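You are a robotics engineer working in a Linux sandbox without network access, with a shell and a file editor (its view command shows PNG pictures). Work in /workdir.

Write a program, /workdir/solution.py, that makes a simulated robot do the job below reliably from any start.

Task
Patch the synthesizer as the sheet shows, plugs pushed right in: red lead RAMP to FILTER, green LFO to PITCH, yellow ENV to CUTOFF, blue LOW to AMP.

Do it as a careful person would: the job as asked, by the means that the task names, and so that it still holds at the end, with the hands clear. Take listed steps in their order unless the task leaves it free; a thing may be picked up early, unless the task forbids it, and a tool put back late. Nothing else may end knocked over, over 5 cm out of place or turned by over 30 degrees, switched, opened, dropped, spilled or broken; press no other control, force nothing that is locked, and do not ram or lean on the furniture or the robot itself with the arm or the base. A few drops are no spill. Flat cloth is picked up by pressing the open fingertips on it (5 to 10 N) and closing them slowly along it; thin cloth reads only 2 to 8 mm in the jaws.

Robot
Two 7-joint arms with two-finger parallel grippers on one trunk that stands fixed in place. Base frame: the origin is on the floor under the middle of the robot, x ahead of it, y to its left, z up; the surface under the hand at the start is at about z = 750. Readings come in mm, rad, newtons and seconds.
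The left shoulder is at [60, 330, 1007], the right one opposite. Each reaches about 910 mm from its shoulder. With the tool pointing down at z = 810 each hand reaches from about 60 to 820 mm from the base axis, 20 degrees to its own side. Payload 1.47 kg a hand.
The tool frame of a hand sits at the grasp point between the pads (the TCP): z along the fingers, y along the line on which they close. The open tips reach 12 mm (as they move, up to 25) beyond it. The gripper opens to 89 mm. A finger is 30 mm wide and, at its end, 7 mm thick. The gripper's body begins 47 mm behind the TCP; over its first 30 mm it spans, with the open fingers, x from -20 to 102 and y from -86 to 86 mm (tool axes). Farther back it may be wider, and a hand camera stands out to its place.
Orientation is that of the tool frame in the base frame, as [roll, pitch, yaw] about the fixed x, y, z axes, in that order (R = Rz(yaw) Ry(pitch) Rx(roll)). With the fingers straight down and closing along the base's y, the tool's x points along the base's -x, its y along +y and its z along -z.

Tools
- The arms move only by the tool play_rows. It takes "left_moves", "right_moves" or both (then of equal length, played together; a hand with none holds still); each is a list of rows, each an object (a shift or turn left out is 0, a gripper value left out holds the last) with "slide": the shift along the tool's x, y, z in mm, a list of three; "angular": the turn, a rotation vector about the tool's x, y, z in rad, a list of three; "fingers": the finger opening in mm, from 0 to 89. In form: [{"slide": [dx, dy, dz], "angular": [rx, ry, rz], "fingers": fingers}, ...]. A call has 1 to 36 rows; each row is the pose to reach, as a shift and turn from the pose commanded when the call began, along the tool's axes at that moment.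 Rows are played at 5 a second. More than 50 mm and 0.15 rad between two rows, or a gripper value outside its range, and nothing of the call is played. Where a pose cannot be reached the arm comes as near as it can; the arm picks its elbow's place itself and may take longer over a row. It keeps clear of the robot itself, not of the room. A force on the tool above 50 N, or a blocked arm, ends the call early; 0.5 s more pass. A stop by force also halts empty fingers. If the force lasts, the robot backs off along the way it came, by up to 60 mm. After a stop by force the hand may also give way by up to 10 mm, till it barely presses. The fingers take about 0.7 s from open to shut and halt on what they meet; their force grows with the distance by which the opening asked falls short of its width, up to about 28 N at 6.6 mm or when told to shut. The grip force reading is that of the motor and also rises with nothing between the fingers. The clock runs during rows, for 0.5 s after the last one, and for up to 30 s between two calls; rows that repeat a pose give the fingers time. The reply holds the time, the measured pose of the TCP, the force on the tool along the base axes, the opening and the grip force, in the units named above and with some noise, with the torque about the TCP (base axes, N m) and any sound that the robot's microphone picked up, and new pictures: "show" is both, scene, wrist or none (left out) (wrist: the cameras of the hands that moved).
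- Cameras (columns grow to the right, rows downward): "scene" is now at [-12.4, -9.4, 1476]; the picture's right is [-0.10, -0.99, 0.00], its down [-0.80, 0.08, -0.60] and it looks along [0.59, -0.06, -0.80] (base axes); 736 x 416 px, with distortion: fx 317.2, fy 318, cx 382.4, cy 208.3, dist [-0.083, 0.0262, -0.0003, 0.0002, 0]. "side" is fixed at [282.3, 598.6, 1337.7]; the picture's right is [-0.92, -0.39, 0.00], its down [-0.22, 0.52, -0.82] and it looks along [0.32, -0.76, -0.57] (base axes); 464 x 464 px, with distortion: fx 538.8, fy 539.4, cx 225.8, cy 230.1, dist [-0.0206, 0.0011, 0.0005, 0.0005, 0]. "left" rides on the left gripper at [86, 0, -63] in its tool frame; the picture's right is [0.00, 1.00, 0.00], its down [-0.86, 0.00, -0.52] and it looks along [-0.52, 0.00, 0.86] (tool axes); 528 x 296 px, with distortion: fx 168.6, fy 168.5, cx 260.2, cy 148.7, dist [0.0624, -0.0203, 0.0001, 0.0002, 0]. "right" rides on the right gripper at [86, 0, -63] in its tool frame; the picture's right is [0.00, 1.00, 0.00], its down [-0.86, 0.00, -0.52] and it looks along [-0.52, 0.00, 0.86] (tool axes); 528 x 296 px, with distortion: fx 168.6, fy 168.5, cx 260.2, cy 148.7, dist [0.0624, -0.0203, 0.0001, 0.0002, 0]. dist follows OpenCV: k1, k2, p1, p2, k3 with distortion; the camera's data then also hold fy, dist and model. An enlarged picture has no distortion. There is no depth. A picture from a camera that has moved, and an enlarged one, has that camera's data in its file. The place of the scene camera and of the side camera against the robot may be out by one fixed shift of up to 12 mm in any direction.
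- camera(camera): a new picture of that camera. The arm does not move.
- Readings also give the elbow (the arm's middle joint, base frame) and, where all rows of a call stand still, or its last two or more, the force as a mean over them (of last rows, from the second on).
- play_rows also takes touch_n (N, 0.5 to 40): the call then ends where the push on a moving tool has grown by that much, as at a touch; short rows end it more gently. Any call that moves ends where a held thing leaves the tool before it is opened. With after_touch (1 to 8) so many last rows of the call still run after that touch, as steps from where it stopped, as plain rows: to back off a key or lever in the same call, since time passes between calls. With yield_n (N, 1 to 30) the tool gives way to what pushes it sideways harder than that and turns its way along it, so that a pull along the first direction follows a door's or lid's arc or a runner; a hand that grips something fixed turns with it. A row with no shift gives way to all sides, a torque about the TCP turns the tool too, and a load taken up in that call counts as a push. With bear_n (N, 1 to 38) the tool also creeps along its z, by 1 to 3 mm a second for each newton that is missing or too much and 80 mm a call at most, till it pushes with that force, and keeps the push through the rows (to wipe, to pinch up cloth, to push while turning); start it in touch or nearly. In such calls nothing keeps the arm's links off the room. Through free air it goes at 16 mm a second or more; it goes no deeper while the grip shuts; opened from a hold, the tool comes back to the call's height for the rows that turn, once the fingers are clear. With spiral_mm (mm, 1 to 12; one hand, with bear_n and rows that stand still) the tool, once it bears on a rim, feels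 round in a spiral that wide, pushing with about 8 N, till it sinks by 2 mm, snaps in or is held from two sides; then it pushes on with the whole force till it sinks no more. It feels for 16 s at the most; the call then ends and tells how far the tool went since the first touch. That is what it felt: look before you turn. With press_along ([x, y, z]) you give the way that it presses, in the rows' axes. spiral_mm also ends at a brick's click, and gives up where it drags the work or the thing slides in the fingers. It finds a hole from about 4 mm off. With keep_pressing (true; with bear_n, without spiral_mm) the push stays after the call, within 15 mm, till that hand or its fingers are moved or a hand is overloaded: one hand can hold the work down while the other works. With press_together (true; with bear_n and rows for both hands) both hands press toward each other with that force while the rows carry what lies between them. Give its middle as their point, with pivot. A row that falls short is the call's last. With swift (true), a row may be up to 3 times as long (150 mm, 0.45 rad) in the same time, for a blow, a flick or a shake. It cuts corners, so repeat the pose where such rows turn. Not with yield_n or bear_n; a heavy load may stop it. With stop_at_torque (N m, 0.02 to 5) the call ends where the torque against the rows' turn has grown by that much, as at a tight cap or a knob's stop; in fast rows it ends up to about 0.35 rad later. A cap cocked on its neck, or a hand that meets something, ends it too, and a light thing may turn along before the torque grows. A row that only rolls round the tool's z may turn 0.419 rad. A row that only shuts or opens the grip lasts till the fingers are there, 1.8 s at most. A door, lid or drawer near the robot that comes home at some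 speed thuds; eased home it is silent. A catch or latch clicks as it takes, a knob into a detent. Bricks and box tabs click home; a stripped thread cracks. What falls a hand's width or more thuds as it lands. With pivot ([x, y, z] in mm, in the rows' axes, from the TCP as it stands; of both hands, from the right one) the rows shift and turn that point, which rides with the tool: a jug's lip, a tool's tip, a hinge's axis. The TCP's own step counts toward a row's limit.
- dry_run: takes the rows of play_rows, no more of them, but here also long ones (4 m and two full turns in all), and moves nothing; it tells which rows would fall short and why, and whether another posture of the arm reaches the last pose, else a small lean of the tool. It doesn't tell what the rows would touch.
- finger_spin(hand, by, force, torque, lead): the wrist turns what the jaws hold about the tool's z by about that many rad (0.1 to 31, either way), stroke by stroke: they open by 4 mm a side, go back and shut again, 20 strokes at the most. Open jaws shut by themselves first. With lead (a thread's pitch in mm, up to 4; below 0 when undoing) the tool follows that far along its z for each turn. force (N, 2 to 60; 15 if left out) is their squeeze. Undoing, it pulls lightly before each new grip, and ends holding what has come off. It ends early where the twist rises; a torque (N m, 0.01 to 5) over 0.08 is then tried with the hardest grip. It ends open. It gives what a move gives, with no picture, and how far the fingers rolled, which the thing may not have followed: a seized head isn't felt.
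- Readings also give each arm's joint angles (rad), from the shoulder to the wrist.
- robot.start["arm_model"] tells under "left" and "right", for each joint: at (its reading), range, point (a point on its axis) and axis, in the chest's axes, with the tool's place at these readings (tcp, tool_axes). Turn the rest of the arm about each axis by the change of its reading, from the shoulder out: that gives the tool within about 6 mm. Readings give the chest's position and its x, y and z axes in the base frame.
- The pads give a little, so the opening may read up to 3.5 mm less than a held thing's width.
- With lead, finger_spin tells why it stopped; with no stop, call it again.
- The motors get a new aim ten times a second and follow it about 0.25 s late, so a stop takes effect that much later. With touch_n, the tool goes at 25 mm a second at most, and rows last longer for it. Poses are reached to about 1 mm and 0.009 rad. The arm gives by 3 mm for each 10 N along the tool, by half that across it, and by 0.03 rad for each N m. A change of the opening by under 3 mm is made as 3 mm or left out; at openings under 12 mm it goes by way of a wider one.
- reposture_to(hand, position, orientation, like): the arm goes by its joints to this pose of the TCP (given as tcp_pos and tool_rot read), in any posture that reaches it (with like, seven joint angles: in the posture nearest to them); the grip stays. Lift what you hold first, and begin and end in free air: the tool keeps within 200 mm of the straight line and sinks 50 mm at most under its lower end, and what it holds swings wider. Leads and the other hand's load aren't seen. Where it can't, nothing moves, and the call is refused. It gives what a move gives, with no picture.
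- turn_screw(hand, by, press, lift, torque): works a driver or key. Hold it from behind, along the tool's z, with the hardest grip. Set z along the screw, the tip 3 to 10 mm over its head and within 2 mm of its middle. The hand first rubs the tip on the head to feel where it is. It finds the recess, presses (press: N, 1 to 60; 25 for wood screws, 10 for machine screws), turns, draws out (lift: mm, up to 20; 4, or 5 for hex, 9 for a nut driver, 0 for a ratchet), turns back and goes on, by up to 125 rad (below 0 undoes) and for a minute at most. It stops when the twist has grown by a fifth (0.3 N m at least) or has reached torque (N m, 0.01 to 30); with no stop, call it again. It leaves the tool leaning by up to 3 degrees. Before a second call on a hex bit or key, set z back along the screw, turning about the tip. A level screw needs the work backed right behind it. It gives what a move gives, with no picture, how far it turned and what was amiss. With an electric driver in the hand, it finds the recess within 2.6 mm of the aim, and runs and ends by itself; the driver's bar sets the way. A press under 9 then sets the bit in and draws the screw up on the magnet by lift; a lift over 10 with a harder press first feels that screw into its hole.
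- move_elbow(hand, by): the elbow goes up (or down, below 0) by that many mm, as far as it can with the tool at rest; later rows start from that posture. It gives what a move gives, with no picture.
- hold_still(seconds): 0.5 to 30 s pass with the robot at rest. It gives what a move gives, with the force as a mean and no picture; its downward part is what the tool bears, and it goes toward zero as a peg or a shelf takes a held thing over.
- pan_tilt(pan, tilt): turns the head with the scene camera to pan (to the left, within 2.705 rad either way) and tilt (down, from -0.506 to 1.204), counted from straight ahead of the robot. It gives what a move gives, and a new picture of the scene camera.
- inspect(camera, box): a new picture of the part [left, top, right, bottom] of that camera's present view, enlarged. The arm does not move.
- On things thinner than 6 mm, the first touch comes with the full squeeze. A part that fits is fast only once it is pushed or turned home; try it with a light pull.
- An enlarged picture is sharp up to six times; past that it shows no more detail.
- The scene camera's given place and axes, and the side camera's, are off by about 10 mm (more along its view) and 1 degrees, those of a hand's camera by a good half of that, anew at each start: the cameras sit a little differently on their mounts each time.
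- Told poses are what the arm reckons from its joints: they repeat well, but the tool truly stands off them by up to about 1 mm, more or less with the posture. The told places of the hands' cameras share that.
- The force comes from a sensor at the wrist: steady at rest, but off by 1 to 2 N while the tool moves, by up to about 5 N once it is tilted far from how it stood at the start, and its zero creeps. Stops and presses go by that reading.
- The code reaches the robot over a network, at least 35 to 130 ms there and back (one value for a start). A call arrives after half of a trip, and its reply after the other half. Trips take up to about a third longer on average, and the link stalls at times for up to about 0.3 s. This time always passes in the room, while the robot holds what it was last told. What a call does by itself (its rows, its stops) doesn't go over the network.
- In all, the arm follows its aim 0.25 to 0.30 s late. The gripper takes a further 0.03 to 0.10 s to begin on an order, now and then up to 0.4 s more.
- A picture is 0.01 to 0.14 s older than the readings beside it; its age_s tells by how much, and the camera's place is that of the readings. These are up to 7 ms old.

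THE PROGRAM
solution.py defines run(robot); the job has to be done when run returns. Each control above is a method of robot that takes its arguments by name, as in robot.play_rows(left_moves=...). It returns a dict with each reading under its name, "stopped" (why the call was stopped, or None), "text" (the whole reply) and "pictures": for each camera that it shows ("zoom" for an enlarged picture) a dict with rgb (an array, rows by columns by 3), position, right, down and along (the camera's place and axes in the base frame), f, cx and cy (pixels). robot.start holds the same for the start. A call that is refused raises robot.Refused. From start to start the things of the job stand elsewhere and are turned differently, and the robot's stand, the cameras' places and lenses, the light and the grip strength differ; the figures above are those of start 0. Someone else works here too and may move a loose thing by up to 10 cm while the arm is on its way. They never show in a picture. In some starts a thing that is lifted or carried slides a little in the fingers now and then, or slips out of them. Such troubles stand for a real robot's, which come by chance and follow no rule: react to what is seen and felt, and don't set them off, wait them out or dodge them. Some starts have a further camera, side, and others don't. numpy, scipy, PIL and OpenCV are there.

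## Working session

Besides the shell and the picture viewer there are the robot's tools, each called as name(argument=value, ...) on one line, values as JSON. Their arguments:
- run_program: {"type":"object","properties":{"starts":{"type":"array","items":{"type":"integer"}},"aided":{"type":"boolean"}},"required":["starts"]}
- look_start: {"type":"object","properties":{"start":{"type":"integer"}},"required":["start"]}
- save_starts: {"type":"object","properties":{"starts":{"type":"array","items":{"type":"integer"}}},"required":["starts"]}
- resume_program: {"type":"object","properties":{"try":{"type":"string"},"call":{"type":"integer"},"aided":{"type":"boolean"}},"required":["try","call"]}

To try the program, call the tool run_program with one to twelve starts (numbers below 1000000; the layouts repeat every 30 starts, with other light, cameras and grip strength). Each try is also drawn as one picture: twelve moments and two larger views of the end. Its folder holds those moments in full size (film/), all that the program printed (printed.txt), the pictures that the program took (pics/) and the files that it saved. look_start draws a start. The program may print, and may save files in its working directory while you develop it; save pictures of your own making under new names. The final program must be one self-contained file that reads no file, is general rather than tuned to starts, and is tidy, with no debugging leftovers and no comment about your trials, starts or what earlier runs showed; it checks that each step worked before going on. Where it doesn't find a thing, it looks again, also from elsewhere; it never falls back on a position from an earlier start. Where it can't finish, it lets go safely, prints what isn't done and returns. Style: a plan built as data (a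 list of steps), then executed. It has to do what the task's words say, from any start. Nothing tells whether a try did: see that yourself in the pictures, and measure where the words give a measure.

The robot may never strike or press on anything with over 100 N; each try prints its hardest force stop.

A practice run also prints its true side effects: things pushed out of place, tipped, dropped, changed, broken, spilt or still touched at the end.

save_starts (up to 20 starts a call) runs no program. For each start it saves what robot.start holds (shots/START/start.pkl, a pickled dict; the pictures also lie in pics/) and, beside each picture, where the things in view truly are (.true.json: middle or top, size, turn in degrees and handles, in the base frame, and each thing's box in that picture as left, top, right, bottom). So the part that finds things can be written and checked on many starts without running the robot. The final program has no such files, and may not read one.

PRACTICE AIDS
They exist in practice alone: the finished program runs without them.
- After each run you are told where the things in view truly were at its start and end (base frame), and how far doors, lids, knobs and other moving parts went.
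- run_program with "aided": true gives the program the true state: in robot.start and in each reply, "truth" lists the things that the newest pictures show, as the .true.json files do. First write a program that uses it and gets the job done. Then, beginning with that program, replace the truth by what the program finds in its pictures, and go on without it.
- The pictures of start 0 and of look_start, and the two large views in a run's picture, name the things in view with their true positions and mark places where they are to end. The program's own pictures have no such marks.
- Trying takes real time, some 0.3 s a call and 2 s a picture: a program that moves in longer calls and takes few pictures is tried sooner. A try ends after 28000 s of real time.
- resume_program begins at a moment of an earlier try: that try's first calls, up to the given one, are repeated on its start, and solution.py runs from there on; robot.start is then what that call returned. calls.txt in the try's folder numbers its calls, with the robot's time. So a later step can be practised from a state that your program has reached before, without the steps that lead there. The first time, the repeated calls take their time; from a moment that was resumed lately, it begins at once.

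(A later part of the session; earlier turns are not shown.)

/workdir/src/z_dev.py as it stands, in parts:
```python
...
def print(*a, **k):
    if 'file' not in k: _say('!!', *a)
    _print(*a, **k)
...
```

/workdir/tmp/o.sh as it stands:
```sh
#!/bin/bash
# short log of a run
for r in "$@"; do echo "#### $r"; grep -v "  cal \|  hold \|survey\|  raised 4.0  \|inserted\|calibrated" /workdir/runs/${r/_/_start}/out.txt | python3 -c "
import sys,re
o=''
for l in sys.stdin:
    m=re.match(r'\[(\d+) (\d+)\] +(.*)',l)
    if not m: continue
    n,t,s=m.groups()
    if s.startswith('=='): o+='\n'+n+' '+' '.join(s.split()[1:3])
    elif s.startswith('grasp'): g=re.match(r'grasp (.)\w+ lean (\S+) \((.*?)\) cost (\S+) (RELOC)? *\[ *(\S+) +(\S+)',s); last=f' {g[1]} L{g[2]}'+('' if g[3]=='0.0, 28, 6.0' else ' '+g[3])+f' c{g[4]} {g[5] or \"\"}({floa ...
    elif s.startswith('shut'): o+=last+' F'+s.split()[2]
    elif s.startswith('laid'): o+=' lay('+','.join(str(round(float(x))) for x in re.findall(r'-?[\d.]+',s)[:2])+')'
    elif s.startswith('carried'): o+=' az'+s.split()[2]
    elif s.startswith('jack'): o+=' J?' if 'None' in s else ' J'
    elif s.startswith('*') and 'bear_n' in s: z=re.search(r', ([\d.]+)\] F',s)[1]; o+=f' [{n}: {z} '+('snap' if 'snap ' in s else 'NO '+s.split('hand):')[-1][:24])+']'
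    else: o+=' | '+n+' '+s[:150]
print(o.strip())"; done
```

run_program(starts=[3,7,9,23,24,5,6,18,21,29], aided=true)

```text
start 3: the program ran to its end; ended at 211 s after 120 calls; force stops 0; side effects: none; picture: runs/014_start3/film.png
truly, at the start (base frame, mm): red patch lead middle [575.0, 212.0, 753.0]; red plug middle [445.0, 235.0, 757.0], turned 89.0 degrees; red plug middle [445.0, 193.0, 757.0], turned 89.0 degrees; green patch lead middle [593.0, 127.0, 753.0]; green plug middle [475.0, 151.0, 757.0], turned 72.0 degrees; green plug middle [462.0, 111.0, 757.0], turned 72.0 degrees; yellow patch lead middle [563.0, -115.0, 753.0]; yellow plug middle [444.0, -172.0, 757.0], turned 124.0 degrees; yellow plug middle [467.0, -206.0, 757.0], turned 124.0 degrees; blue patch lead middle [596.0, -297.0, 753.0]; blue plug middle [469.0, -264.0, 757.0], turned 85.0 degrees; blue plug middle [465.0, -306.0, 757.0], turned 85.0 degrees; synthesizer tune knob middle [670.0, 54.0, 814.0], turned to 135.0 degrees (shut 0.0, open 270.0); synthesizer level knob middle [658.0, -113.0, 814.0], turned to 135.0 degrees (shut 0.0, open 270.0); synthesizer decay knob middle [662.0, -58.0, 814.0], turned to 135.0 degrees (shut 0.0, open 270.0); patch synthesizer middle [608.0, -25.0, 779.0], turned -94.0 degrees
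truly, at the end (base frame, mm): red patch lead middle [575.0, 212.0, 753.0]; red plug middle [445.0, 235.0, 757.0], turned 89.0 degrees; red plug middle [445.0, 193.0, 757.0], turned 89.0 degrees; green patch lead middle [593.0, 127.0, 753.0]; green plug middle [475.0, 151.0, 757.0], turned 72.0 degrees; green plug middle [462.0, 111.0, 757.0], turned 72.0 degrees; yellow patch lead middle [563.0, -115.0, 753.0]; yellow plug middle [444.0, -172.0, 757.0], turned 124.0 degrees; yellow plug middle [467.0, -206.0, 757.0], turned 124.0 degrees; blue patch lead middle [596.0, -297.0, 753.0]; blue plug middle [469.0, -264.0, 757.0], turned 85.0 degrees; blue plug middle [465.0, -306.0, 757.0], turned 85.0 degrees
truly, parts that move: synthesizer tune knob turns from 0 (shut) to 270 (open) degrees: 135 at the start, 135 to 135 on the way, 135 at the end; synthesizer level knob turns from 0 (shut) to 270 (open) degrees: 135 at the start, 135 to 135 on the way, 135 at the end; synthesizer decay knob turns from 0 (shut) to 270 (open) degrees: 135 at the start, 135 to 135 on the way, 135 at the end; synthesizer speed knob turns from 0 (shut) to 270 (open) degrees: 135 at the start, 135 to 135 on the way, 135 at the end
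calibrate the cameras on the synthesizer's panel: the views of the panel do not agree
calibrate the cameras on the synthesizer's panel: the views of the panel do not agree
calibrate the cameras on the synthesizer's panel: the views of the panel do not agree
calibrate the cameras on the synthesizer's panel: the views of the panel do not agree
Not done: calibrate the cameras on the synthesizer's panel; push a red plug into RAMP; push a red plug into FILTER; push a green plug into LFO; push a green plug into PITCH; push a yellow plug into ENV; push a yellow plug into CUTOFF; push a blue plug into LOW; push a blue plug into AMP

start 7: the program ran to its end; ended at 519 s after 276 calls; force stops 0; side effects: none; picture: runs/014_start7/film.png
truly, at the start (base frame, mm): red patch lead middle [505.0, 252.0, 753.0]; red plug middle [378.0, 215.0, 757.0], turned 115.0 degrees; red plug middle [396.0, 177.0, 757.0], turned 115.0 degrees; green patch lead middle [715.0, 144.0, 753.0]; green plug middle [590.0, 183.0, 757.0], turned 81.0 degrees; green plug middle [583.0, 142.0, 757.0], turned 81.0 degrees; yellow patch lead middle [516.0, -129.0, 753.0]; yellow plug middle [393.0, -83.0, 757.0], turned 79.0 degrees; yellow plug middle [384.0, -124.0, 757.0], turned 79.0 degrees; blue patch lead middle [548.0, -207.0, 753.0]; blue plug middle [417.0, -201.0, 757.0], turned 97.0 degrees; blue plug middle [421.0, -242.0, 757.0], turned 97.0 degrees; synthesizer tune knob middle [621.0, 63.0, 814.0], turned to 135.0 degrees (shut 0.0, open 270.0); synthesizer speed knob middle [624.0, 8.0, 814.0], turned to 135.0 degrees (shut 0.0, open 270.0); patch synthesizer middle [570.0, -23.0, 779.0], turned -87.0 degrees; synthesizer level knob middle [630.0, -104.0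, 814.0], turned to 135.0 degrees (shut 0.0, open 270.0)
truly, at the end (base frame, mm): red patch lead middle [498.0, 68.0, 828.0]; red plug middle [519.0, 20.0, 813.0], turned -11.0 degrees; red plug middle [565.0, 67.0, 813.0], turned -75.0 degrees; green patch lead middle [579.0, 51.0, 920.0]; green plug middle [569.0, -23.0, 813.0], turned 114.0 degrees; green plug middle [517.0, 65.0, 813.0], turned -79.0 degrees; yellow patch lead middle [487.0, -135.0, 755.0]; yellow plug middle [351.0, -145.0, 759.0], turned 105.0 degrees; yellow plug middle [374.0, -125.0, 757.0], turned 69.0 degrees; blue patch lead middle [548.0, -207.0, 753.0]; blue plug middle [417.0, -201.0, 757.0], turned 97.0 degrees; blue plug middle [421.0, -242.0, 757.0], turned 97.0 degrees
truly, parts that move: synthesizer tune knob turns from 0 (shut) to 270 (open) degrees: 135 at the start, 135 to 135 on the way, 135 at the end; synthesizer speed knob turns from 0 (shut) to 270 (open) degrees: 135 at the start, 135 to 135 on the way, 135 at the end; synthesizer level knob turns from 0 (shut) to 270 (open) degrees: 135 at the start, 135 to 135 on the way, 135 at the end; synthesizer decay knob turns from 0 (shut) to 270 (open) degrees: 135 at the start, 135 to 135 on the way, 135 at the end
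push a red plug into RAMP: the RAMP jack is not where it was
push a yellow plug into ENV: the plug slipped out of the left hand
push a yellow plug into ENV: no yellow plug is in view and in reach
push a yellow plug into ENV: no yellow plug is in view and in reach
push a yellow plug into ENV: no yellow plug is in view and in reach
Not done: push a yellow plug into ENV; push a yellow plug into CUTOFF; push a blue plug into LOW; push a blue plug into AMP

start 9: the program ran to its end; ended at 1058 s after 516 calls; force stops 0; side effects: none; picture: runs/014_start9/film.png
truly, at the start (base frame, mm): red patch lead middle [598.0, 424.0, 753.0]; red plug middle [471.0, 391.0, 757.0], turned 114.0 degrees; red plug middle [488.0, 352.0, 757.0], turned 114.0 degrees; green patch lead middle [593.0, 344.0, 753.0]; green plug middle [476.0, 285.0, 757.0], turned 126.0 degrees; green plug middle [501.0, 251.0, 757.0], turned 126.0 degrees; yellow patch lead middle [551.0, -27.0, 753.0]; yellow plug middle [422.0, -6.0, 757.0], turned 90.0 degrees; yellow plug middle [421.0, -48.0, 757.0], turned 90.0 degrees; blue patch lead middle [625.0, -139.0, 753.0]; blue plug middle [493.0, -136.0, 757.0], turned 98.0 degrees; blue plug middle [499.0, -178.0, 757.0], turned 98.0 degrees; synthesizer tune knob middle [656.0, 156.0, 814.0], turned to 135.0 degrees (shut 0.0, open 270.0); patch synthesizer middle [597.0, 75.0, 779.0], turned -93.0 degrees; synthesizer speed knob middle [654.0, 100.0, 814.0], turned to 135.0 degrees (shut 0.0, open 270.0); synthesizer decay knob middle [651.0, 44.0, 814.0], turned to 135.0 degrees (shut 0.0, open 270.0)
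truly, at the end (base frame, mm): red patch lead middle [622.0, 102.0, 895.0]; red plug middle [550.0, 123.0, 813.0], turned -32.0 degrees; red plug middle [599.0, 166.0, 813.0], turned 0.0 degrees; green patch lead middle [609.0, 145.0, 921.0]; green plug middle [595.0, 76.0, 813.0], turned 125.0 degrees; green plug middle [551.0, 168.0, 813.0], turned -106.0 degrees; yellow patch lead middle [575.0, 101.0, 891.0]; yellow plug middle [593.0, 31.0, 813.0], turned 172.0 degrees; yellow plug middle [545.0, 33.0, 813.0], turned -129.0 degrees; blue patch lead middle [573.0, 31.0, 865.0]; blue plug middle [554.0, 12.0, 813.0], turned 171.0 degrees; blue plug middle [592.0, -14.0, 813.0], turned 105.0 degrees
truly, parts that move: synthesizer tune knob turns from 0 (shut) to 270 (open) degrees: 135 at the start, 135 to 135 on the way, 135 at the end; synthesizer speed knob turns from 0 (shut) to 270 (open) degrees: 135 at the start, 135 to 135 on the way, 135 at the end; synthesizer decay knob turns from 0 (shut) to 270 (open) degrees: 135 at the start, 135 to 135 on the way, 135 at the end; synthesizer level knob turns from 0 (shut) to 270 (open) degrees: 135 at the start, 135 to 135 on the way, 135 at the end
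calibrate the cameras on the synthesizer's panel: the right arm was stopped on its way
calibrate the cameras on the synthesizer's panel: the right arm was stopped on its way
push a red plug into FILTER: the FILTER jack is not where it was
push a blue plug into LOW: the LOW jack is not where it was
push a blue plug into LOW: the LOW jack is not where it was
push a blue plug into AMP: the plug slipped out of the right hand
push a blue plug into AMP: the hand's camera does not show the plug where it was seen
push a blue plug into AMP: the hand's camera does not show the plug where it was seen
push a blue plug into AMP: the hand's camera does not show the plug where it was seen
Not done: push a blue plug into AMP

start 23: the program ran to its end; ended at 283 s after 143 calls; force stops 0; side effects: none; picture: runs/014_start23/film.png
truly, at the start (base frame, mm): red patch lead middle [786.0, 112.0, 753.0]; red plug middle [667.0, 168.0, 757.0], turned 74.0 degrees; red plug middle [656.0, 128.0, 757.0], turned 74.0 degrees; green patch lead middle [589.0, 16.0, 753.0]; green plug middle [471.0, 52.0, 757.0], turned 69.0 degrees; green plug middle [456.0, 13.0, 757.0], turned 69.0 degrees; yellow patch lead middle [579.0, -246.0, 753.0]; yellow plug middle [450.0, -220.0, 758.0], turned 87.0 degrees; yellow plug middle [448.0, -261.0, 757.0], turned 87.0 degrees; blue patch lead middle [750.0, -390.0, 753.0]; blue plug middle [647.0, -422.0, 757.0], turned 103.0 degrees; blue plug middle [657.0, -462.0, 757.0], turned 103.0 degrees; synthesizer level knob middle [671.0, -221.0, 814.0], turned to 135.0 degrees (shut 0.0, open 270.0); patch synthesizer middle [618.0, -135.0, 779.0], turned -92.0 degrees; synthesizer decay knob middle [673.0, -165.0, 814.0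], turned to 135.0 degrees (shut 0.0, open 270.0); synthesizer speed knob middle [675.0, -109.0, 814.0], turned to 135.0 degrees (shut 0.0, open 270.0)
truly, at the end (base frame, mm): red patch lead middle [632.0, -124.0, 864.0]; red plug middle [571.0, -88.0, 813.0], turned -16.0 degrees; red plug middle [621.0, -45.0, 813.0], turned -13.0 degrees; green patch lead middle [655.0, -36.0, 846.0]; green plug middle [618.0, -135.0, 813.0], turned 110.0 degrees; green plug middle [549.0, 5.0, 757.0], turned -91.0 degrees; yellow patch lead middle [579.0, -246.0, 753.0]; yellow plug middle [450.0, -220.0, 758.0], turned 87.0 degrees; yellow plug middle [448.0, -261.0, 757.0], turned 87.0 degrees; blue patch lead middle [750.0, -390.0, 753.0]; blue plug middle [647.0, -422.0, 757.0], turned 103.0 degrees; blue plug middle [657.0, -462.0, 757.0], turned 103.0 degrees
truly, parts that move: synthesizer level knob turns from 0 (shut) to 270 (open) degrees: 135 at the start, 135 to 135 on the way, 135 at the end; synthesizer decay knob turns from 0 (shut) to 270 (open) degrees: 135 at the start, 135 to 135 on the way, 135 at the end; synthesizer speed knob turns from 0 (shut) to 270 (open) degrees: 135 at the start, 135 to 135 on the way, 135 at the end; synthesizer tune knob turns from 0 (shut) to 270 (open) degrees: 135 at the start, 135 to 135 on the way, 135 at the end
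push a green plug into PITCH: no green plug is in view and in reach
push a green plug into PITCH: no green plug is in view and in reach
push a green plug into PITCH: no green plug is in view and in reach
push a green plug into PITCH: no green plug is in view and in reach
Not done: push a green plug into PITCH; push a yellow plug into ENV; push a yellow plug into CUTOFF; push a blue plug into LOW; push a blue plug into AMP

start 24: the program ran to its end; ended at 843 s after 413 calls; force stops 0; side effects: none; picture: runs/014_start24/film.png
truly, at the start (base frame, mm): red patch lead middle [725.0, 110.0, 753.0]; red plug middle [604.0, 162.0, 757.0], turned 76.0 degrees; red plug middle [594.0, 121.0, 757.0], turned 76.0 degrees; green patch lead middle [527.0, -102.0, 753.0]; green plug middle [403.0, -58.0, 757.0], turned 79.0 degrees; green plug middle [395.0, -99.0, 757.0], turned 79.0 degrees; yellow patch lead middle [549.0, -256.0, 753.0]; yellow plug middle [420.0, -282.0, 757.0], turned 110.0 degrees; yellow plug middle [435.0, -321.0, 757.0], turned 110.0 degrees; blue patch lead middle [705.0, -398.0, 753.0]; blue plug middle [590.0, -372.0, 757.0], turned 86.0 degrees; blue plug middle [587.0, -413.0, 757.0], turned 86.0 degrees; synthesizer tune knob middle [642.0, -36.0, 814.0], turned to 135.0 degrees (shut 0.0, open 270.0); synthesizer level knob middle [646.0, -204.0, 814.0], turned to 135.0 degrees (shut 0.0, open 270.0); synthesizer speed knob middle [643.0, -92.0, 814.0], turned to 135.0 degrees (shut 0.0, open 270.0); synthesizer decay knob middle [645.0, -148.0, 814.0], turned to 135.0 degrees (shut 0.0, open 270.0)
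truly, at the end (base frame, mm): red patch lead middle [587.0, -111.0, 838.0]; red plug middle [584.0, -29.0, 813.0], turned -6.0 degrees; red plug middle [537.0, -75.0, 813.0], turned 164.0 degrees; green patch lead middle [572.0, -49.0, 854.0]; green plug middle [536.0, -30.0, 813.0], turned 1.0 degrees; green plug middle [586.0, -119.0, 813.0], turned 44.0 degrees; yellow patch lead middle [521.0, -94.0, 826.0]; yellow plug middle [356.0, -139.0, 758.0], turned 98.0 degrees; yellow plug middle [587.0, -164.0, 813.0], turned 172.0 degrees; blue patch lead middle [705.0, -398.0, 753.0]; blue plug middle [590.0, -372.0, 757.0], turned 86.0 degrees; blue plug middle [587.0, -413.0, 757.0], turned 86.0 degrees
truly, parts that move: synthesizer tune knob turns from 0 (shut) to 270 (open) degrees: 135 at the start, 135 to 135 on the way, 135 at the end; synthesizer level knob turns from 0 (shut) to 270 (open) degrees: 135 at the start, 135 to 135 on the way, 135 at the end; synthesizer speed knob turns from 0 (shut) to 270 (open) degrees: 135 at the start, 123.6 to 135 on the way, 124.8 at the end; synthesizer decay knob turns from 0 (shut) to 270 (open) degrees: 135 at the start, 135 to 135 on the way, 135 at the end
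push a green plug into LFO: the hand does not hold the green plug by its barrel
push a yellow plug into ENV: the hand does not hold the yellow plug by its barrel
push a yellow plug into CUTOFF: the hand's camera does not show the plug where it was seen
push a yellow plug into CUTOFF: the hand's camera does not show the plug where it was seen
push a yellow plug into CUTOFF: the hand's camera does not show the plug where it was seen
push a yellow plug into CUTOFF: the hand's camera does not show the plug where it was seen
Not done: push a yellow plug into CUTOFF; push a blue plug into LOW; push a blue plug into AMP

start 5: the program ran to its end; ended at 627 s after 268 calls; force stops 0; side effects: none; picture: runs/014_start5/film.png
truly, at the start (base frame, mm): red patch lead middle [623.0, 289.0, 753.0]; red plug middle [494.0, 317.0, 757.0], turned 87.0 degrees; red plug middle [492.0, 275.0, 757.0], turned 87.0 degrees; green patch lead middle [610.0, 141.0, 753.0]; green plug middle [481.0, 117.0, 757.0], turned 110.0 degrees; green plug middle [495.0, 78.0, 757.0], turned 110.0 degrees; yellow patch lead middle [631.0, -130.0, 753.0]; yellow plug middle [502.0, -97.0, 757.0], turned 94.0 degrees; yellow plug middle [504.0, -139.0, 757.0], turned 94.0 degrees; blue patch lead middle [736.0, -340.0, 753.0]; blue plug middle [627.0, -267.0, 757.0], turned 66.0 degrees; blue plug middle [610.0, -305.0, 757.0], turned 66.0 degrees; synthesizer level knob middle [716.0, -71.0, 814.0], turned to 135.0 degrees (shut 0.0, open 270.0); patch synthesizer middle [672.0, 19.0, 779.0], turned -97.0 degrees; synthesizer tune knob middle [738.0, 95.0, 814.0], turned to 135.0 degrees (shut 0.0, open 270.0); synthesizer decay knob middle [724.0, -16.0, 814.0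], turned to 135.0 degrees (shut 0.0, open 270.0)
truly, at the end (base frame, mm): red patch lead middle [628.0, 102.0, 832.0]; red plug middle [627.0, 69.0, 813.0], turned 64.0 degrees; red plug middle [679.0, 108.0, 813.0], turned 139.0 degrees; green patch lead middle [749.0, 67.0, 831.0]; green plug middle [635.0, 120.0, 814.0], turned 90.0 degrees; green plug middle [669.0, 18.0, 813.0], turned 110.0 degrees; yellow patch lead middle [631.0, -131.0, 753.0]; yellow plug middle [502.0, -98.0, 757.0], turned 92.0 degrees; yellow plug middle [504.0, -139.0, 757.0], turned 94.0 degrees; blue patch lead middle [736.0, -340.0, 753.0]; blue plug middle [627.0, -267.0, 757.0], turned 66.0 degrees; blue plug middle [610.0, -305.0, 757.0], turned 66.0 degrees
truly, parts that move: synthesizer level knob turns from 0 (shut) to 270 (open) degrees: 135 at the start, 135 to 135 on the way, 135 at the end; synthesizer tune knob turns from 0 (shut) to 270 (open) degrees: 135 at the start, 135 to 135 on the way, 135 at the end; synthesizer decay knob turns from 0 (shut) to 270 (open) degrees: 135 at the start, 135 to 135 on the way, 135 at the end; synthesizer speed knob turns from 0 (shut) to 270 (open) degrees: 135 at the start, 135 to 135 on the way, 135 at the end
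push a red plug into RAMP: the RAMP jack is not where it was
push a green plug into PITCH: the plug slipped out of the right hand
push a green plug into PITCH: no green plug is in view and in reach
push a green plug into PITCH: no green plug is in view and in reach
push a green plug into PITCH: no green plug is in view and in reach
Not done: push a green plug into PITCH; push a yellow plug into ENV; push a yellow plug into CUTOFF; push a blue plug into LOW; push a blue plug into AMP

start 6: the program ran to its end; ended at 204 s after 104 calls; force stops 0; side effects: none; picture: runs/014_start6/film.png
truly, at the start (base frame, mm): red patch lead middle [593.0, 251.0, 753.0]; red plug middle [462.0, 240.0, 757.0], turned 104.0 degrees; red plug middle [473.0, 199.0, 757.0], turned 104.0 degrees; green patch lead middle [694.0, 230.0, 755.0]; green plug middle [561.0, 251.0, 757.0], turned 90.0 degrees; green plug middle [567.0, 207.0, 757.0], turned 88.0 degrees; yellow patch lead middle [758.0, -165.0, 760.0]; yellow plug middle [662.0, -151.0, 757.0], turned 77.0 degrees; yellow plug middle [652.0, -193.0, 757.0], turned 77.0 degrees; blue patch lead middle [669.0, -241.0, 753.0]; blue plug middle [539.0, -265.0, 757.0], turned 109.0 degrees; blue plug middle [553.0, -305.0, 757.0], turned 109.0 degrees; synthesizer level knob middle [662.0, -75.0, 814.0], turned to 135.0 degrees (shut 0.0, open 270.0); synthesizer decay knob middle [664.0, -19.0, 814.0], turned to 135.0 degrees (shut 0.0, open 270.0); patch synthesizer middle [608.0, 10.0, 779.0], turned -91.0 degrees; synthesizer speed knob middle [665.0, 37.0, 814.0], turned to 135.0 degrees (shut 0.0, open 270.0)
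truly, at the end (base frame, mm): red patch lead middle [627.0, 19.0, 881.0]; red plug middle [610.0, 100.0, 813.0], turned 9.0 degrees; red plug middle [561.0, 56.0, 813.0], turned 144.0 degrees; green patch lead middle [654.0, 274.0, 753.0]; green plug middle [539.0, 204.0, 757.0], turned 129.0 degrees; green plug middle [558.0, 197.0, 757.0], turned 113.0 degrees; yellow patch lead middle [758.0, -165.0, 760.0]; yellow plug middle [662.0, -151.0, 757.0], turned 77.0 degrees; yellow plug middle [652.0, -193.0, 757.0], turned 77.0 degrees; blue patch lead middle [669.0, -241.0, 753.0]; blue plug middle [539.0, -265.0, 757.0], turned 109.0 degrees; blue plug middle [553.0, -305.0, 757.0], turned 109.0 degrees
truly, parts that move: synthesizer level knob turns from 0 (shut) to 270 (open) degrees: 135 at the start, 135 to 135 on the way, 135 at the end; synthesizer decay knob turns from 0 (shut) to 270 (open) degrees: 135 at the start, 135 to 135 on the way, 135 at the end; synthesizer speed knob turns from 0 (shut) to 270 (open) degrees: 135 at the start, 135 to 135 on the way, 135 at the end; synthesizer tune knob turns from 0 (shut) to 270 (open) degrees: 135 at the start, 135 to 135 on the way, 135 at the end
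push a green plug into LFO: no green plug is in view and in reach
push a green plug into LFO: no green plug is in view and in reach
push a green plug into LFO: no green plug is in view and in reach
push a green plug into LFO: no green plug is in view and in reach
Not done: push a green plug into LFO; push a green plug into PITCH; push a yellow plug into ENV; push a yellow plug into CUTOFF; push a blue plug into LOW; push a blue plug into AMP

start 18: the program ran to its end; ended at 429 s after 235 calls; force stops 0; side effects: none; picture: runs/014_start18/film.png
truly, at the start (base frame, mm): red patch lead middle [569.0, 178.0, 753.0]; red plug middle [458.0, 250.0, 757.0], turned 66.0 degrees; red plug middle [441.0, 212.0, 757.0], turned 66.0 degrees; green patch lead middle [553.0, 179.0, 756.0]; green plug middle [466.0, 153.0, 757.0], turned 70.0 degrees; green plug middle [452.0, 113.0, 757.0], turned 70.0 degrees; yellow patch lead middle [767.0, -136.0, 773.0]; yellow plug middle [678.0, -155.0, 757.0], turned 103.0 degrees; yellow plug middle [687.0, -195.0, 757.0], turned 103.0 degrees; blue patch lead middle [735.0, -262.0, 753.0]; blue plug middle [612.0, -276.0, 757.0], turned 102.0 degrees; blue plug middle [621.0, -317.0, 757.0], turned 102.0 degrees; synthesizer tune knob middle [666.0, 96.0, 814.0], turned to 135.0 degrees (shut 0.0, open 270.0); synthesizer level knob middle [661.0, -72.0, 814.0], turned to 135.0 degrees (shut 0.0, open 270.0); patch synthesizer middle [608.0, 13.0, 779.0], turned -92.0 degrees; synthesizer speed knob middle [665.0, 40.0, 814.0], turned to 135.0 degrees (shut 0.0, open 270.0)
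truly, at the end (base frame, mm): red patch lead middle [528.0, 15.0, 822.0]; red plug middle [378.0, 5.0, 757.0], turned -54.0 degrees; red plug middle [609.0, 102.0, 813.0], turned 6.0 degrees; green patch lead middle [550.0, 183.0, 754.0]; green plug middle [462.0, 161.0, 757.0], turned 66.0 degrees; green plug middle [451.0, 114.0, 757.0], turned 71.0 degrees; yellow patch lead middle [767.0, -136.0, 773.0]; yellow plug middle [678.0, -155.0, 757.0], turned 103.0 degrees; yellow plug middle [687.0, -195.0, 757.0], turned 103.0 degrees; blue patch lead middle [735.0, -262.0, 753.0]; blue plug middle [612.0, -276.0, 757.0], turned 102.0 degrees; blue plug middle [621.0, -317.0, 757.0], turned 102.0 degrees
truly, parts that move: synthesizer tune knob turns from 0 (shut) to 270 (open) degrees: 135 at the start, 135 to 135 on the way, 135 at the end; synthesizer level knob turns from 0 (shut) to 270 (open) degrees: 135 at the start, 135 to 135 on the way, 135 at the end; synthesizer speed knob turns from 0 (shut) to 270 (open) degrees: 135 at the start, 135 to 135 on the way, 135 at the end; synthesizer decay knob turns from 0 (shut) to 270 (open) degrees: 135 at the start, 135 to 135 on the way, 135 at the end
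calibrate the cameras on the synthesizer's panel: the views of the panel do not agree
push a red plug into FILTER: the FILTER jack is not where it was
push a red plug into FILTER: the FILTER jack is not where it was
push a red plug into FILTER: the FILTER jack is not where it was
push a red plug into FILTER: the FILTER jack is not where it was
Not done: push a red plug into FILTER; push a green plug into LFO; push a green plug into PITCH; push a yellow plug into ENV; push a yellow plug into CUTOFF; push a blue plug into LOW; push a blue plug into AMP

start 21: the program ran to its end; ended at 874 s after 458 calls; force stops 0; side effects: none; picture: runs/014_start21/film.png
truly, at the start (base frame, mm): red patch lead middle [810.0, 238.0, 753.0]; red plug middle [699.0, 308.0, 757.0], turned 67.0 degrees; red plug middle [682.0, 270.0, 757.0], turned 67.0 degrees; green patch lead middle [619.0, 233.0, 753.0]; green plug middle [498.0, 209.0, 757.0], turned 111.0 degrees; green plug middle [514.0, 171.0, 757.0], turned 111.0 degrees; yellow patch lead middle [634.0, -160.0, 753.0]; yellow plug middle [511.0, -114.0, 757.0], turned 79.0 degrees; yellow plug middle [503.0, -155.0, 757.0], turned 79.0 degrees; blue patch lead middle [812.0, -193.0, 756.0]; blue plug middle [740.0, -209.0, 757.0], turned 97.0 degrees; blue plug middle [746.0, -251.0, 757.0], turned 97.0 degrees; synthesizer tune knob middle [708.0, 104.0, 814.0], turned to 135.0 degrees (shut 0.0, open 270.0); patch synthesizer middle [652.0, 20.0, 779.0], turned -90.0 degrees; synthesizer speed knob middle [708.0, 48.0, 814.0], turned to 135.0 degrees (shut 0.0, open 270.0); synthesizer decay knob middle [708.0, -8.0, 814.0], turned to 135.0 degrees (shut 0.0, open 270.0)
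truly, at the end (base frame, mm): red patch lead middle [681.0, 38.0, 843.0]; red plug middle [652.0, 110.0, 813.0], turned 23.0 degrees; red plug middle [604.0, 65.0, 813.0], turned 129.0 degrees; green patch lead middle [575.0, 69.0, 847.0]; green plug middle [652.0, 20.0, 813.0], turned 117.0 degrees; green plug middle [604.0, 110.0, 813.0], turned -154.0 degrees; yellow patch lead middle [600.0, 70.0, 853.0]; yellow plug middle [652.0, -25.0, 813.0], turned -133.0 degrees; yellow plug middle [494.0, 50.0, 757.0], turned -83.0 degrees; blue patch lead middle [812.0, -193.0, 756.0]; blue plug middle [740.0, -209.0, 757.0], turned 97.0 degrees; blue plug middle [746.0, -251.0, 757.0], turned 97.0 degrees
truly, parts that move: synthesizer tune knob turns from 0 (shut) to 270 (open) degrees: 135 at the start, 135 to 135 on the way, 135 at the end; synthesizer speed knob turns from 0 (shut) to 270 (open) degrees: 135 at the start, 135 to 135 on the way, 135 at the end; synthesizer decay knob turns from 0 (shut) to 270 (open) degrees: 135 at the start, 135 to 135 on the way, 135 at the end; synthesizer level knob turns from 0 (shut) to 270 (open) degrees: 135 at the start, 135 to 135 on the way, 135 at the end
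push a red plug into RAMP: the RAMP jack is not where it was
push a red plug into RAMP: the RAMP jack is not where it was
push a green plug into PITCH: the hand does not hold the green plug by its barrel
push a green plug into PITCH: the PITCH jack is not where it was
push a yellow plug into ENV: the ENV jack is not where it was
push a yellow plug into CUTOFF: the left hand met something on its way
push a yellow plug into CUTOFF: the hand's camera does not show the plug where it was seen
push a yellow plug into CUTOFF: the hand's camera does not show the plug where it was seen
push a yellow plug into CUTOFF: the hand's camera does not show the plug where it was seen
Not done: push a yellow plug into CUTOFF; push a blue plug into LOW; push a blue plug into AMP

start 29: the program ran to its end; ended at 692 s after 356 calls; force stops 0; side effects: none; picture: runs/014_start29/film.png
truly, at the start (base frame, mm): red patch lead middle [672.0, 294.0, 753.0]; red plug middle [544.0, 262.0, 757.0], turned 114.0 degrees; red plug middle [561.0, 223.0, 757.0], turned 114.0 degrees; green patch lead middle [619.0, 119.0, 753.0]; green plug middle [494.0, 124.0, 757.0], turned 85.0 degrees; green plug middle [490.0, 83.0, 757.0], turned 85.0 degrees; yellow patch lead middle [672.0, -194.0, 753.0]; yellow plug middle [539.0, -186.0, 757.0], turned 106.0 degrees; yellow plug middle [550.0, -227.0, 757.0], turned 106.0 degrees; blue patch lead middle [753.0, -332.0, 753.0]; blue plug middle [623.0, -312.0, 757.0], turned 91.0 degrees; blue plug middle [623.0, -354.0, 757.0], turned 91.0 degrees; synthesizer level knob middle [737.0, -125.0, 814.0], turned to 135.0 degrees (shut 0.0, open 270.0); patch synthesizer middle [687.0, -37.0, 779.0], turned -94.0 degrees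; synthesizer decay knob middle [741.0, -69.0, 814.0], turned to 135.0 degrees (shut 0.0, open 270.0); synthesizer speed knob middle [745.0, -13.0, 814.0], turned to 135.0 degrees (shut 0.0, open 270.0)
truly, at the end (base frame, mm): red patch lead middle [696.0, -32.0, 854.0]; red plug middle [643.0, 11.0, 813.0], turned -42.0 degrees; red plug middle [694.0, 53.0, 813.0], turned -28.0 degrees; green patch lead middle [720.0, 54.0, 892.0]; green plug middle [646.0, 56.0, 813.0], turned 99.0 degrees; green plug middle [688.0, -37.0, 813.0], turned 122.0 degrees; yellow patch lead middle [680.0, -11.0, 869.0]; yellow plug middle [684.0, -82.0, 813.0], turned 163.0 degrees; yellow plug middle [636.0, -78.0, 813.0], turned -71.0 degrees; blue patch lead middle [675.0, -58.0, 893.0]; blue plug middle [633.0, -123.0, 813.0], turned 87.0 degrees; blue plug middle [681.0, -127.0, 813.0], turned 173.0 degrees
truly, parts that move: synthesizer level knob turns from 0 (shut) to 270 (open) degrees: 135 at the start, 135 to 135 on the way, 135 at the end; synthesizer decay knob turns from 0 (shut) to 270 (open) degrees: 135 at the start, 135 to 135 on the way, 135 at the end; synthesizer speed knob turns from 0 (shut) to 270 (open) degrees: 135 at the start, 135 to 135 on the way, 135 at the end; synthesizer tune knob turns from 0 (shut) to 270 (open) degrees: 135 at the start, 135 to 135 on the way, 135 at the end
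push a red plug into RAMP: the RAMP jack is not where it was
The synthesizer is patched.
```

```bash
cd /workdir && tmp/o.sh 014_7 014_9 014_23 014_24 014_5 014_6 014_18 014_21 014_29 2>&1 | cut -c1-700; grep cal runs/014_start3/out.txt runs/014_start18/out.txt | cut -c1-150; cat tmp/v.py
```

```text
#### 014_7
35 red RAMP l L9 c0.2 (390,174) F27.8 lay(278,180) az-95 J? | 63 REFUSED reposture_to was refused: it found no way there; nothing moved | 69 put down [520.2 264.5 779.2] | 69 !! push a red plug into RAMP: the RAMP jack is not where it was
74 red RAMP l L9 c0.0 (491,235) F27.6 lay(278,180) az-95 J [105: 828.5 snap]
113 red FILTER l L15 c0.3 (344,172) F27.7 az25 J [136: 827.3 snap]
144 green LFO l L9 c0.9 (583,184) F28.1 lay(312,148) az25 J [176: 829.3 snap]
184 green PITCH r L15 c1.4 (370,88) F28.3 az3 J | 209 sweep [211: 830.9 snap]
219 yellow ENV l L9 c0.7 (386,-82) F27.8 | 235 raised 4.0 CAUGHT [410.4 -86.9 779.3] | 237 *  472.0 put_down reposture_to l [439.5, -109.9, 891.8] F[0.8, -0.5, -10.8] op 0.0 23.1 q[0.8 0.4 0.1 1.8 0.2 0.9 0.6]  thud stopped (left hand): the  | 237 !! push a yellow plug into ENV: the plug slipped out of the left hand
242 yellow ENV | 248 !! push a yellow plug into ENV: no yellow plug is in view and in reach
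253 yellow ENV | 259 !! push a yellow plug into ENV: no yellow plug is in view and in reach
264 yellow ENV | 270 !! push a yellow plug into ENV: no yellow plug is in view and in reach | 275 !! Not done: push a yellow plug into ENV; push a yellow plug into CUTOFF; push a blue plug into LOW; push a blue plug into AMP
#### 014_9
| 3 *  5.9 let_go reposture_to r [430.2, -198.2, 1061.3] F[0.1, 0.2, 0.5] op 88.8 0.1 q[ 1.2 -0.4 -0.7  2.1 -0.2  1.4 -2. ]   stopped (right hand): the ar | 3 !! calibrate the cameras on the synthesizer's panel: the right arm was stopped on its way | 4 *  7.9 let_go reposture_to r [427.8, -202.5, 1062.9] F[-0.1, 0.3, 0.4] op 88.8 0.0 q[ 1.1 -0.4 -0.6  2.1 -0.2  1.4 -2. ]   stopped (right hand): the a | 4 !! calibrate the cameras on the synthesizer's panel: the right arm was stopped on its way
37 red RAMP l L9 c0.0 (481,349) F27.7 lay(301,244) az-93 J [68: 827.0 snap]
76 red FILTER r L3 c1.5 (449,213) F28.0 az12 J? | 103 put down [367.6 137.9 777.3] | 103 !! push a red plug into FILTER: the FILTER jack is not where it was
108 red FILTER r L15 c0.3 (352,152) F27.7 az12 J [131: 829.3 snap]
139 green LFO l L15 c0.7 (470,280) F28.4 lay(354,270) az27 J [170: 826.6 snap]
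178 green PITCH r L9 c0.7 (402,154) F27.8 az5 J [201: 828.5 snap] | 205 REFUSED reposture_to was refused: it found no way there; nothing moved
210 yellow ENV r L9 c0.1 (416,-5) F27.8 | 226 raised 4.0 CAUGHT [440.7  -4.6 778.3] | 233 case lifted 10.8 [  3.9  -6.2 -12.3] lay(352,225) az72 J [256: 826.9 snap]
264 yellow CUTOFF l L9 c0.0 (409,143) F28.0 | 278 REFUSED reposture_to was refused: it found no way there; nothing moved az35 J [287: 825.5 snap]
295 blue LOW r L9 c0.2 (488,-137) F27.7 lay(301,-126) az95 J J | 335 sweep J? | 341 REFUSED reposture_to was refused: it found no way there; nothing moved | 347 put down [ 523.8 -150.6  780.9] | 347 !! push a blue plug into LOW: the LOW jack is not where it was
352 blue LOW r L9 c0.0 (498,-161) F28.3 lay(301,-126) az95 J J? | 387 REFUSED reposture_to was refused: it found no way there; nothing moved | 393 put down [ 570.5 -164.8  782.7] | 393 !! push a blue plug into LOW: the LOW jack is not where it was
398 blue LOW l L9 c0.0 (389,-170) F28.2 lay(394,226) az42 J [429: 825.9 snap]
437 blue AMP r L15 0.0, 20, 6.0 c1.0 (490,81) F28.2 az80 J [460: 825.0 NO  it sank and bears again] | 464 !! push a blue plug into AMP: the plug slipped out of the right hand
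470 blue AMP | 479 !! push a blue plug into AMP: the hand's camera does not show the plug where it was seen
484 blue AMP | 493 !! push a blue plug into AMP: the hand's camera does not show the plug where it was seen
498 blue AMP | 507 !! push a blue plug into AMP: the hand's camera does not show the plug where it was seen | 512 !! Not done: push a blue plug into AMP
#### 014_23
35 red RAMP l L9 c0.0 (647,129) F27.3 lay(315,-98) az-100 J [66: 828.4 snap]
74 red FILTER l L9 c0.0 (430,-96) F28.0 az20 J [96: 828.7 snap]
104 green LFO l L9 c0.6 (463,54) F28.2 lay(419,103) az20 J [135: 828.3 snap]
143 green PITCH | 143 !! push a green plug into PITCH: no green plug is in view and in reach
143 green PITCH | 143 !! push a green plug into PITCH: no green plug is in view and in reach
143 green PITCH | 143 !! push a green plug into PITCH: no green plug is in view and in reach
143 green PITCH | 143 !! push a green plug into PITCH: no green plug is in view and in reach | 143 !! Not done: push a green plug into PITCH; push a yellow plug into ENV; push a yellow plug into CUTOFF; push a blue plug into LOW; push a blue plug in
#### 014_24
35 red RAMP l L9 c0.0 (596,164) F28.4 lay(299,88) az-96 J [66: 824.9 snap]
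74 red FILTER r L-25 -10.0, 20, 6.0 c19.3 RELOC(442,-36) F27.9 | 96 put down [357.3  95.  783.2]
101 red FILTER l L9 c0.0 (374,76) F27.4 | 116 REFUSED reposture_to was refused: it found no way there; nothing moved az24 J [125: 827.5 snap]
133 green LFO l L9 c0.3 (388,-98) F27.7 | 149 raised 4.0 CAUGHT [ 411.5 -103.2  778.2] | 157 case lifted 10.9 [  0.7   1.1 -11.7] lay(426,144) az24 J J? | 193 sweep | 208 put down [ 370.5 -184.9  829.6] | 208 !! push a green plug into LFO: the hand does not hold the green plug by its barrel
213 green LFO l L9 c0.5 (305,-154) F27.6 lay(426,144) az24 J | 246 sweep [248: 825.9 snap]
256 green PITCH l L9 c1.1 (435,141) F27.8 | 271 REFUSED reposture_to was refused: it found no way there; nothing moved az9 J [280: 828.1 snap]
288 yellow ENV r L15 0.0, 20, 6.0 c1.0 (415,-283) F27.6 | 303 !! push a yellow plug into ENV: the hand does not hold the yellow plug by its barrel
309 yellow ENV r L9 c0.1 (429,-322) F27.5 | 325 raised 4.0 CAUGHT [ 452.1 -313.4  836.7] | 332 case lifted 10.9 [  3.9  -6.  -11.3] lay(302,-46) az77 J? | 357 sweep [359: 828.6 snap]
367 yellow CUTOFF | 373 !! push a yellow plug into CUTOFF: the hand's camera does not show the plug where it was seen
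378 yellow CUTOFF | 384 !! push a yellow plug into CUTOFF: the hand's camera does not show the plug where it was seen
389 yellow CUTOFF | 395 !! push a yellow plug into CUTOFF: the hand's camera does not show the plug where it was seen
400 yellow CUTOFF | 406 !! push a yellow plug into CUTOFF: the hand's camera does not show the plug where it was seen | 411 !! Not done: push a yellow plug into CUTOFF; push a blue plug into LOW; push a blue plug into AMP
#### 014_5
35 red RAMP l L9 c0.0 (487,274) F28.0 lay(566,395) az7 J [66: 824.1 NO  it sank and bears again] J? | 79 put down [524.4 217.5 826.4] | 79 !! push a red plug into RAMP: the RAMP jack is not where it was
84 red RAMP l L9 c0.0 (490,266) F27.7 lay(420,271) az-105 J? | 116 sweep [118: 831.0 snap]
126 red FILTER l L9 c0.0 (504,236) F28.0 | 140 REFUSED reposture_to was refused: it found no way there; nothing moved az30 J? | 151 sweep [153: 831.0 snap]
161 green LFO l L9 c0.5 (491,76) F28.3 | 177 raised 4.0 CAUGHT [514.   83.7 779.5] | 184 case lifted 10.8 [  4.1   4.9 -12.4] lay(448,233) az15 J [207: 830.9 snap]
215 green PITCH r L9 c0.7 (454,146) F27.9 az-1 J? | 240 sweep [242: 835.5 NO  it sank and bears again] J? | 255 sweep [257: 824.9 NO  it sank and bears again] | 260 *  597.3 insert play_rows r [628.0, 115.0, 834.1] F[-1.6, -0.1, 1.1] op 0.0 22.2 q[ 0.9  0.9  0.1  1.6 -2.2  1.3  2.6]   row 3 (right hand): the held  | 261 !! push a green plug into PITCH: the plug slipped out of the right hand
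267 green PITCH | 267 !! push a green plug into PITCH: no green plug is in view and in reach
267 green PITCH | 267 !! push a green plug into PITCH: no green plug is in view and in reach
267 green PITCH | 267 !! push a green plug into PITCH: no green plug is in view and in reach | 267 !! Not done: push a green plug into PITCH; push a yellow plug into ENV; push a yellow plug into CUTOFF; push a blue plug into LOW; push a blue plug in
#### 014_6
35 red RAMP l L9 c0.0 (457,239) F27.2 lay(306,43) az-84 J [66: 830.7 snap]
74 red FILTER l L9 c0.0 (423,55) F27.0 az29 J [96: 831.5 snap]
104 green LFO | 104 !! push a green plug into LFO: no green plug is in view and in reach
104 green LFO | 104 !! push a green plug into LFO: no green plug is in view and in reach
104 green LFO | 104 !! push a green plug into LFO: no green plug is in view and in reach
104 green LFO | 104 !! push a green plug into LFO: no green plug is in view and in reach | 104 !! Not done: push a green plug into LFO; push a green plug into PITCH; push a yellow plug into ENV; push a yellow plug into CUTOFF; push a blue plug i
#### 014_18
| 33 !! calibrate the cameras on the synthesizer's panel: the views of the panel do not agree
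64 red RAMP l L9 c0.0 (436,214) F28.6 | 80 raised 4.0 CAUGHT [458.3 204.  785.3] | 87 case lifted 10.7 [  3.1   5.3 -11.6] lay(324,-15) az-84 J [110: 829.0 snap]
118 red FILTER l L9 c0.0 (415,34) F27.8 az36 J? | 142 put down [371.   13.9 778.9] | 142 !! push a red plug into FILTER: the FILTER jack is not where it was
147 red FILTER l L9 c0.0 (368,9) F28.1 az36 J? | 172 put down [370.5  14.4 778.4] | 172 !! push a red plug into FILTER: the FILTER jack is not where it was
177 red FILTER l L9 c0.0 (370,2) F28.1 az44 J? | 201 put down [369.6  14.3 777.9] | 201 !! push a red plug into FILTER: the FILTER jack is not where it was
206 red FILTER l L9 c0.0 (372,2) F27.9 az36 J? | 230 put down [370.1  14.8 778.8] | 230 !! push a red plug into FILTER: the FILTER jack is not where it was | 235 !! Not done: push a red plug into FILTER; push a green plug into LFO; push a green plug into PITCH; push a yellow plug into ENV; push a yellow plug in
#### 014_21
35 red RAMP l L9 c0.0 (694,311) F27.9 lay(370,-12) az-83 J? | 63 REFUSED reposture_to was refused: it found no way there; nothing moved | 69 put down [420.3 135.4 780.5] | 69 !! push a red plug into RAMP: the RAMP jack is not where it was
74 red RAMP l L9 c0.0 (403,153) F27.7 lay(370,-12) az-76 J? | 101 REFUSED reposture_to was refused: it found no way there; nothing moved | 107 put down [419.7 135.6 779.6] | 107 !! push a red plug into RAMP: the RAMP jack is not where it was
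112 red RAMP r L9 c0.0 (405,149) F27.9 lay(402,-69) az-23 J [142: 833.2 snap]
149 red FILTER l L15 c0.2 (466,-2) F27.8 az22 J [171: 831.4 snap]
179 green LFO l L9 c0.3 (494,208) F27.7 lay(405,206) az22 J [210: 829.7 snap]
218 green PITCH l L9 c1.6 (514,175) F27.7 | 232 !! push a green plug into PITCH: the hand does not hold the green plug by its barrel
238 green PITCH l L3 c3.5 (514,175) F27.8 | 253 REFUSED reposture_to was refused: it found no way there; nothing moved az22 J? | 264 put down [568.3 262.8 778.1] | 264 !! push a green plug into PITCH: the PITCH jack is not where it was
269 green PITCH l L-25 -10.0, 20, 3.5 c15.5 RELOC(590,174) F28.0 | 289 put down [558.4 255.5 785.1]
294 green PITCH l L9 c2.6 (578,215) F28.1 az14 J [317: 829.4 snap]
325 yellow ENV l L3 c2.4 (498,-154) F27.9 lay(405,160) az7 J? | 358 put down [ 521.4 -199.7  778.5] | 358 !! push a yellow plug into ENV: the ENV jack is not where it was
363 yellow ENV r L9 c0.0 (458,56) F27.8 lay(372,105) az74 J [393: 832.1 snap]
401 yellow CUTOFF | 411 !! push a yellow plug into CUTOFF: the left hand met something on its way
416 yellow CUTOFF | 422 !! push a yellow plug into CUTOFF: the hand's camera does not show the plug where it was seen
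427 yellow CUTOFF | 436 !! push a yellow plug into CUTOFF: the hand's camera does not show the plug where it was seen
441 yellow CUTOFF | 450 !! push a yellow plug into CUTOFF: the hand's camera does not show the plug where it was seen | 455 !! Not done: push a yellow plug into CUTOFF; push a blue plug into LOW; push a blue plug into AMP
#### 014_29
35 red RAMP l L9 c0.0 (539,259) F27.4 lay(402,-51) az-87 J? | 63 REFUSED reposture_to was refused: it found no way there; nothing moved | 69 put down [524.5 199.9 778.5] | 69 !! push a red plug into RAMP: the RAMP jack is not where it was
74 red RAMP r L9 c0.0 (460,1) F28.1 lay(430,-110) az-42 J [105: 830.6 snap]
113 red FILTER l L9 c0.0 (516,-38) F28.2 az18 J [135: 830.5 snap]
143 green LFO l L15 c1.0 (484,83) F28.3 lay(450,164) az26 J [174: 831.0 snap]
182 green PITCH r L9 c0.9 (515,98) F28.3 az3 J [205: 829.0 snap]
213 yellow ENV r L9 0.0, 20, 6.0 c0.9 (533,-189) F27.9 lay(386,5) az71 J [246: 828.7 snap]
254 yellow CUTOFF l L9 c0.0 (496,-25) F28.0 az33 J [276: 829.1 snap]
285 blue LOW r L9 c0.0 (618,-355) F28.5 lay(382,-40) az78 J [316: 830.1 snap]
324 blue AMP l L9 c0.0 (459,-92) F28.0 az18 J [347: 829.5 snap] | 355 !! The synthesizer is patched.
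runs/014_start3/out.txt:[33 59]   cal 21.26 [10, 8, 9, 9, 7, 10, 9]
runs/014_start3/out.txt:[33 59] !! calibrate the cameras on the synthesizer's panel: the views of the panel do not agree
runs/014_start3/out.txt:[62 110]   cal 21.47 [10, 8, 9, 9, 7, 10, 9]
runs/014_start3/out.txt:[62 110] !! calibrate the cameras on the synthesizer's panel: the views of the panel do not agree
runs/014_start3/out.txt:[91 161]   cal 21.37 [10, 8, 9, 9, 7, 10, 9]
runs/014_start3/out.txt:[91 161] !! calibrate the cameras on the synthesizer's panel: the views of the panel do not agree
runs/014_start3/out.txt:[120 211]   cal 21.75 [10, 8, 9, 9, 7, 10, 9]
runs/014_start3/out.txt:[120 211] !! calibrate the cameras on the synthesizer's panel: the views of the panel do not agree
runs/014_start3/out.txt:[120 211] !! Not done: calibrate the cameras on the synthesizer's panel; push a red plug into RAMP; push a red plug into FILTE
runs/014_start18/out.txt:[33 55]   cal 14.24 [10, 9, 8, 6, 9, 9, 8]
runs/014_start18/out.txt:[33 55] !! calibrate the cameras on the synthesizer's panel: the views of the panel do not agree
runs/014_start18/out.txt:[62 102]   cal 0.91 [10, 9, 8, 6, 9, 9, 8]
runs/014_start18/out.txt:[62 102]   cal 0.93 [10, 9, 9, 6, 9, 9, 8]
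runs/014_start18/out.txt:[62 102]   cal 0.63 [20, 17, 17, 13, 17, 18, 17]
runs/014_start18/out.txt:[62 102] calibrated [607.7  13.6  -1.5] 807.1 [array([10.8,  8. , 10.2, -1.4,  0.1, -0.5]), array([ 3. ,  1.8, 18.8,  0. , -0
import sys; sys.path.insert(0,'/workdir/dev')
from lib import *
# usage: v.py cols scale run:n,n,tag ...
cols,sc=int(sys.argv[1]),float(sys.argv[2]); ims=[]
for a in sys.argv[3:]:
    run,sel=a.split(':'); V=views(run)
    for v in V:
        ok=False
        for s in sel.split(','):
            if s==str(v['n']) or s==v['tag'] or s==v['tag']+'.'+v['cam']: ok=True
            if '-' in s and int(s.split('-')[0])<=v['n']<=int(s.split('-')[1]): ok=True
        if ok:
            im=cv2.imread(v['file']); k=sc*528/im.shape[1]; im=cv2.resize(im,(int(528*sc),int(296*sc)),interpolation=cv2.INTER_AREA if k<1 else cv2.INTER_CUBIC)
            cv2.putText(im,f"{a.split(':')[0][4:]}:{v['n']} {v['tag']}",(3,13),0,.45,(0,255,255)); ims.append(im)
tile(ims,cols)
```

```bash
cd /workdir && python3 tmp/v.py 4 0.75 014_7:aim 014_18:aim 014_21:aim 014_29:aim && python3 -c "
from PIL import Image; print(Image.open('/workdir/tmp/m.png').size)"; cat dev/lib.py
```

```text
(1584, 1554)
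import sys,json,glob,pickle,cv2,numpy as np,time
np.set_printoptions(precision=2,suppress=True,linewidth=200)
def build(parts):
    g={}; exec(compile(''.join(open('/workdir/src/'+p).read() for p in parts),'sol','exec'),g); return g
class Cam:
    def __init__(s,name): s.name=name; s.fix=np.zeros(6); s.doubt=np.array([10,10,30,.0175,.0175,.0175])*(1 if name=='scene' else .6)
def load(f):
    d=json.load(open(f[:-4]+'.json')); d['rgb']=cv2.imread(f)[...,::-1].copy(); return d
def draw(G,im,view,plug,col=(255,255,255),k=1):
    s=G['Silhouette'].__new__(G['Silhouette']); s.view=view
    side,back=s.bearings(plug); along,radius,angle=G['OUTLINE'].T[:,:,None]
    P=plug.shoulder+along*plug.tail+radius*(np.cos(angle)*side+np.sin(angle)*back)
    for p in view.project(np.vstack([P,plug.shoulder-30*plug.tail])): cv2.circle(im,tuple(int(round(c)) for c in ((p+.5)*k-.5)*8),6,col,-1,cv2.LINE_AA,3)
def tile(ims,cols,out='/workdir/tmp/m.png'):
    rows=[]
    for i in range(0,len(ims),cols):
        r=ims[i:i+cols];H=max(m.shape[0] for m in r)
        rows.append(np.hstack([np.pad(m,((0,H-m.shape[0]),(0,0),(0,0))) for m in r]))
    W=max(r.shape[1] for r in rows)
    cv2.imwrite(out,np.vstack([np.pad(r,((0,0),(0,W-r.shape[1]),(0,0))) for r in rows]))
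def views(run):
    run='/workdir/runs/'+run.replace('_','_start'); V=pickle.load(open(run+'/views.pkl','rb')); F=sorted(glob.glob(run+'/pics/*_zoom.png'),key=lambda f:int(f.split('/')[-1].split('_')[0]))
    for v,f in zip(V,F[-len(V):] if len(F)>len(V)+1 else F): v['file']=f
    return [v for v in V if 'file' in v]
```

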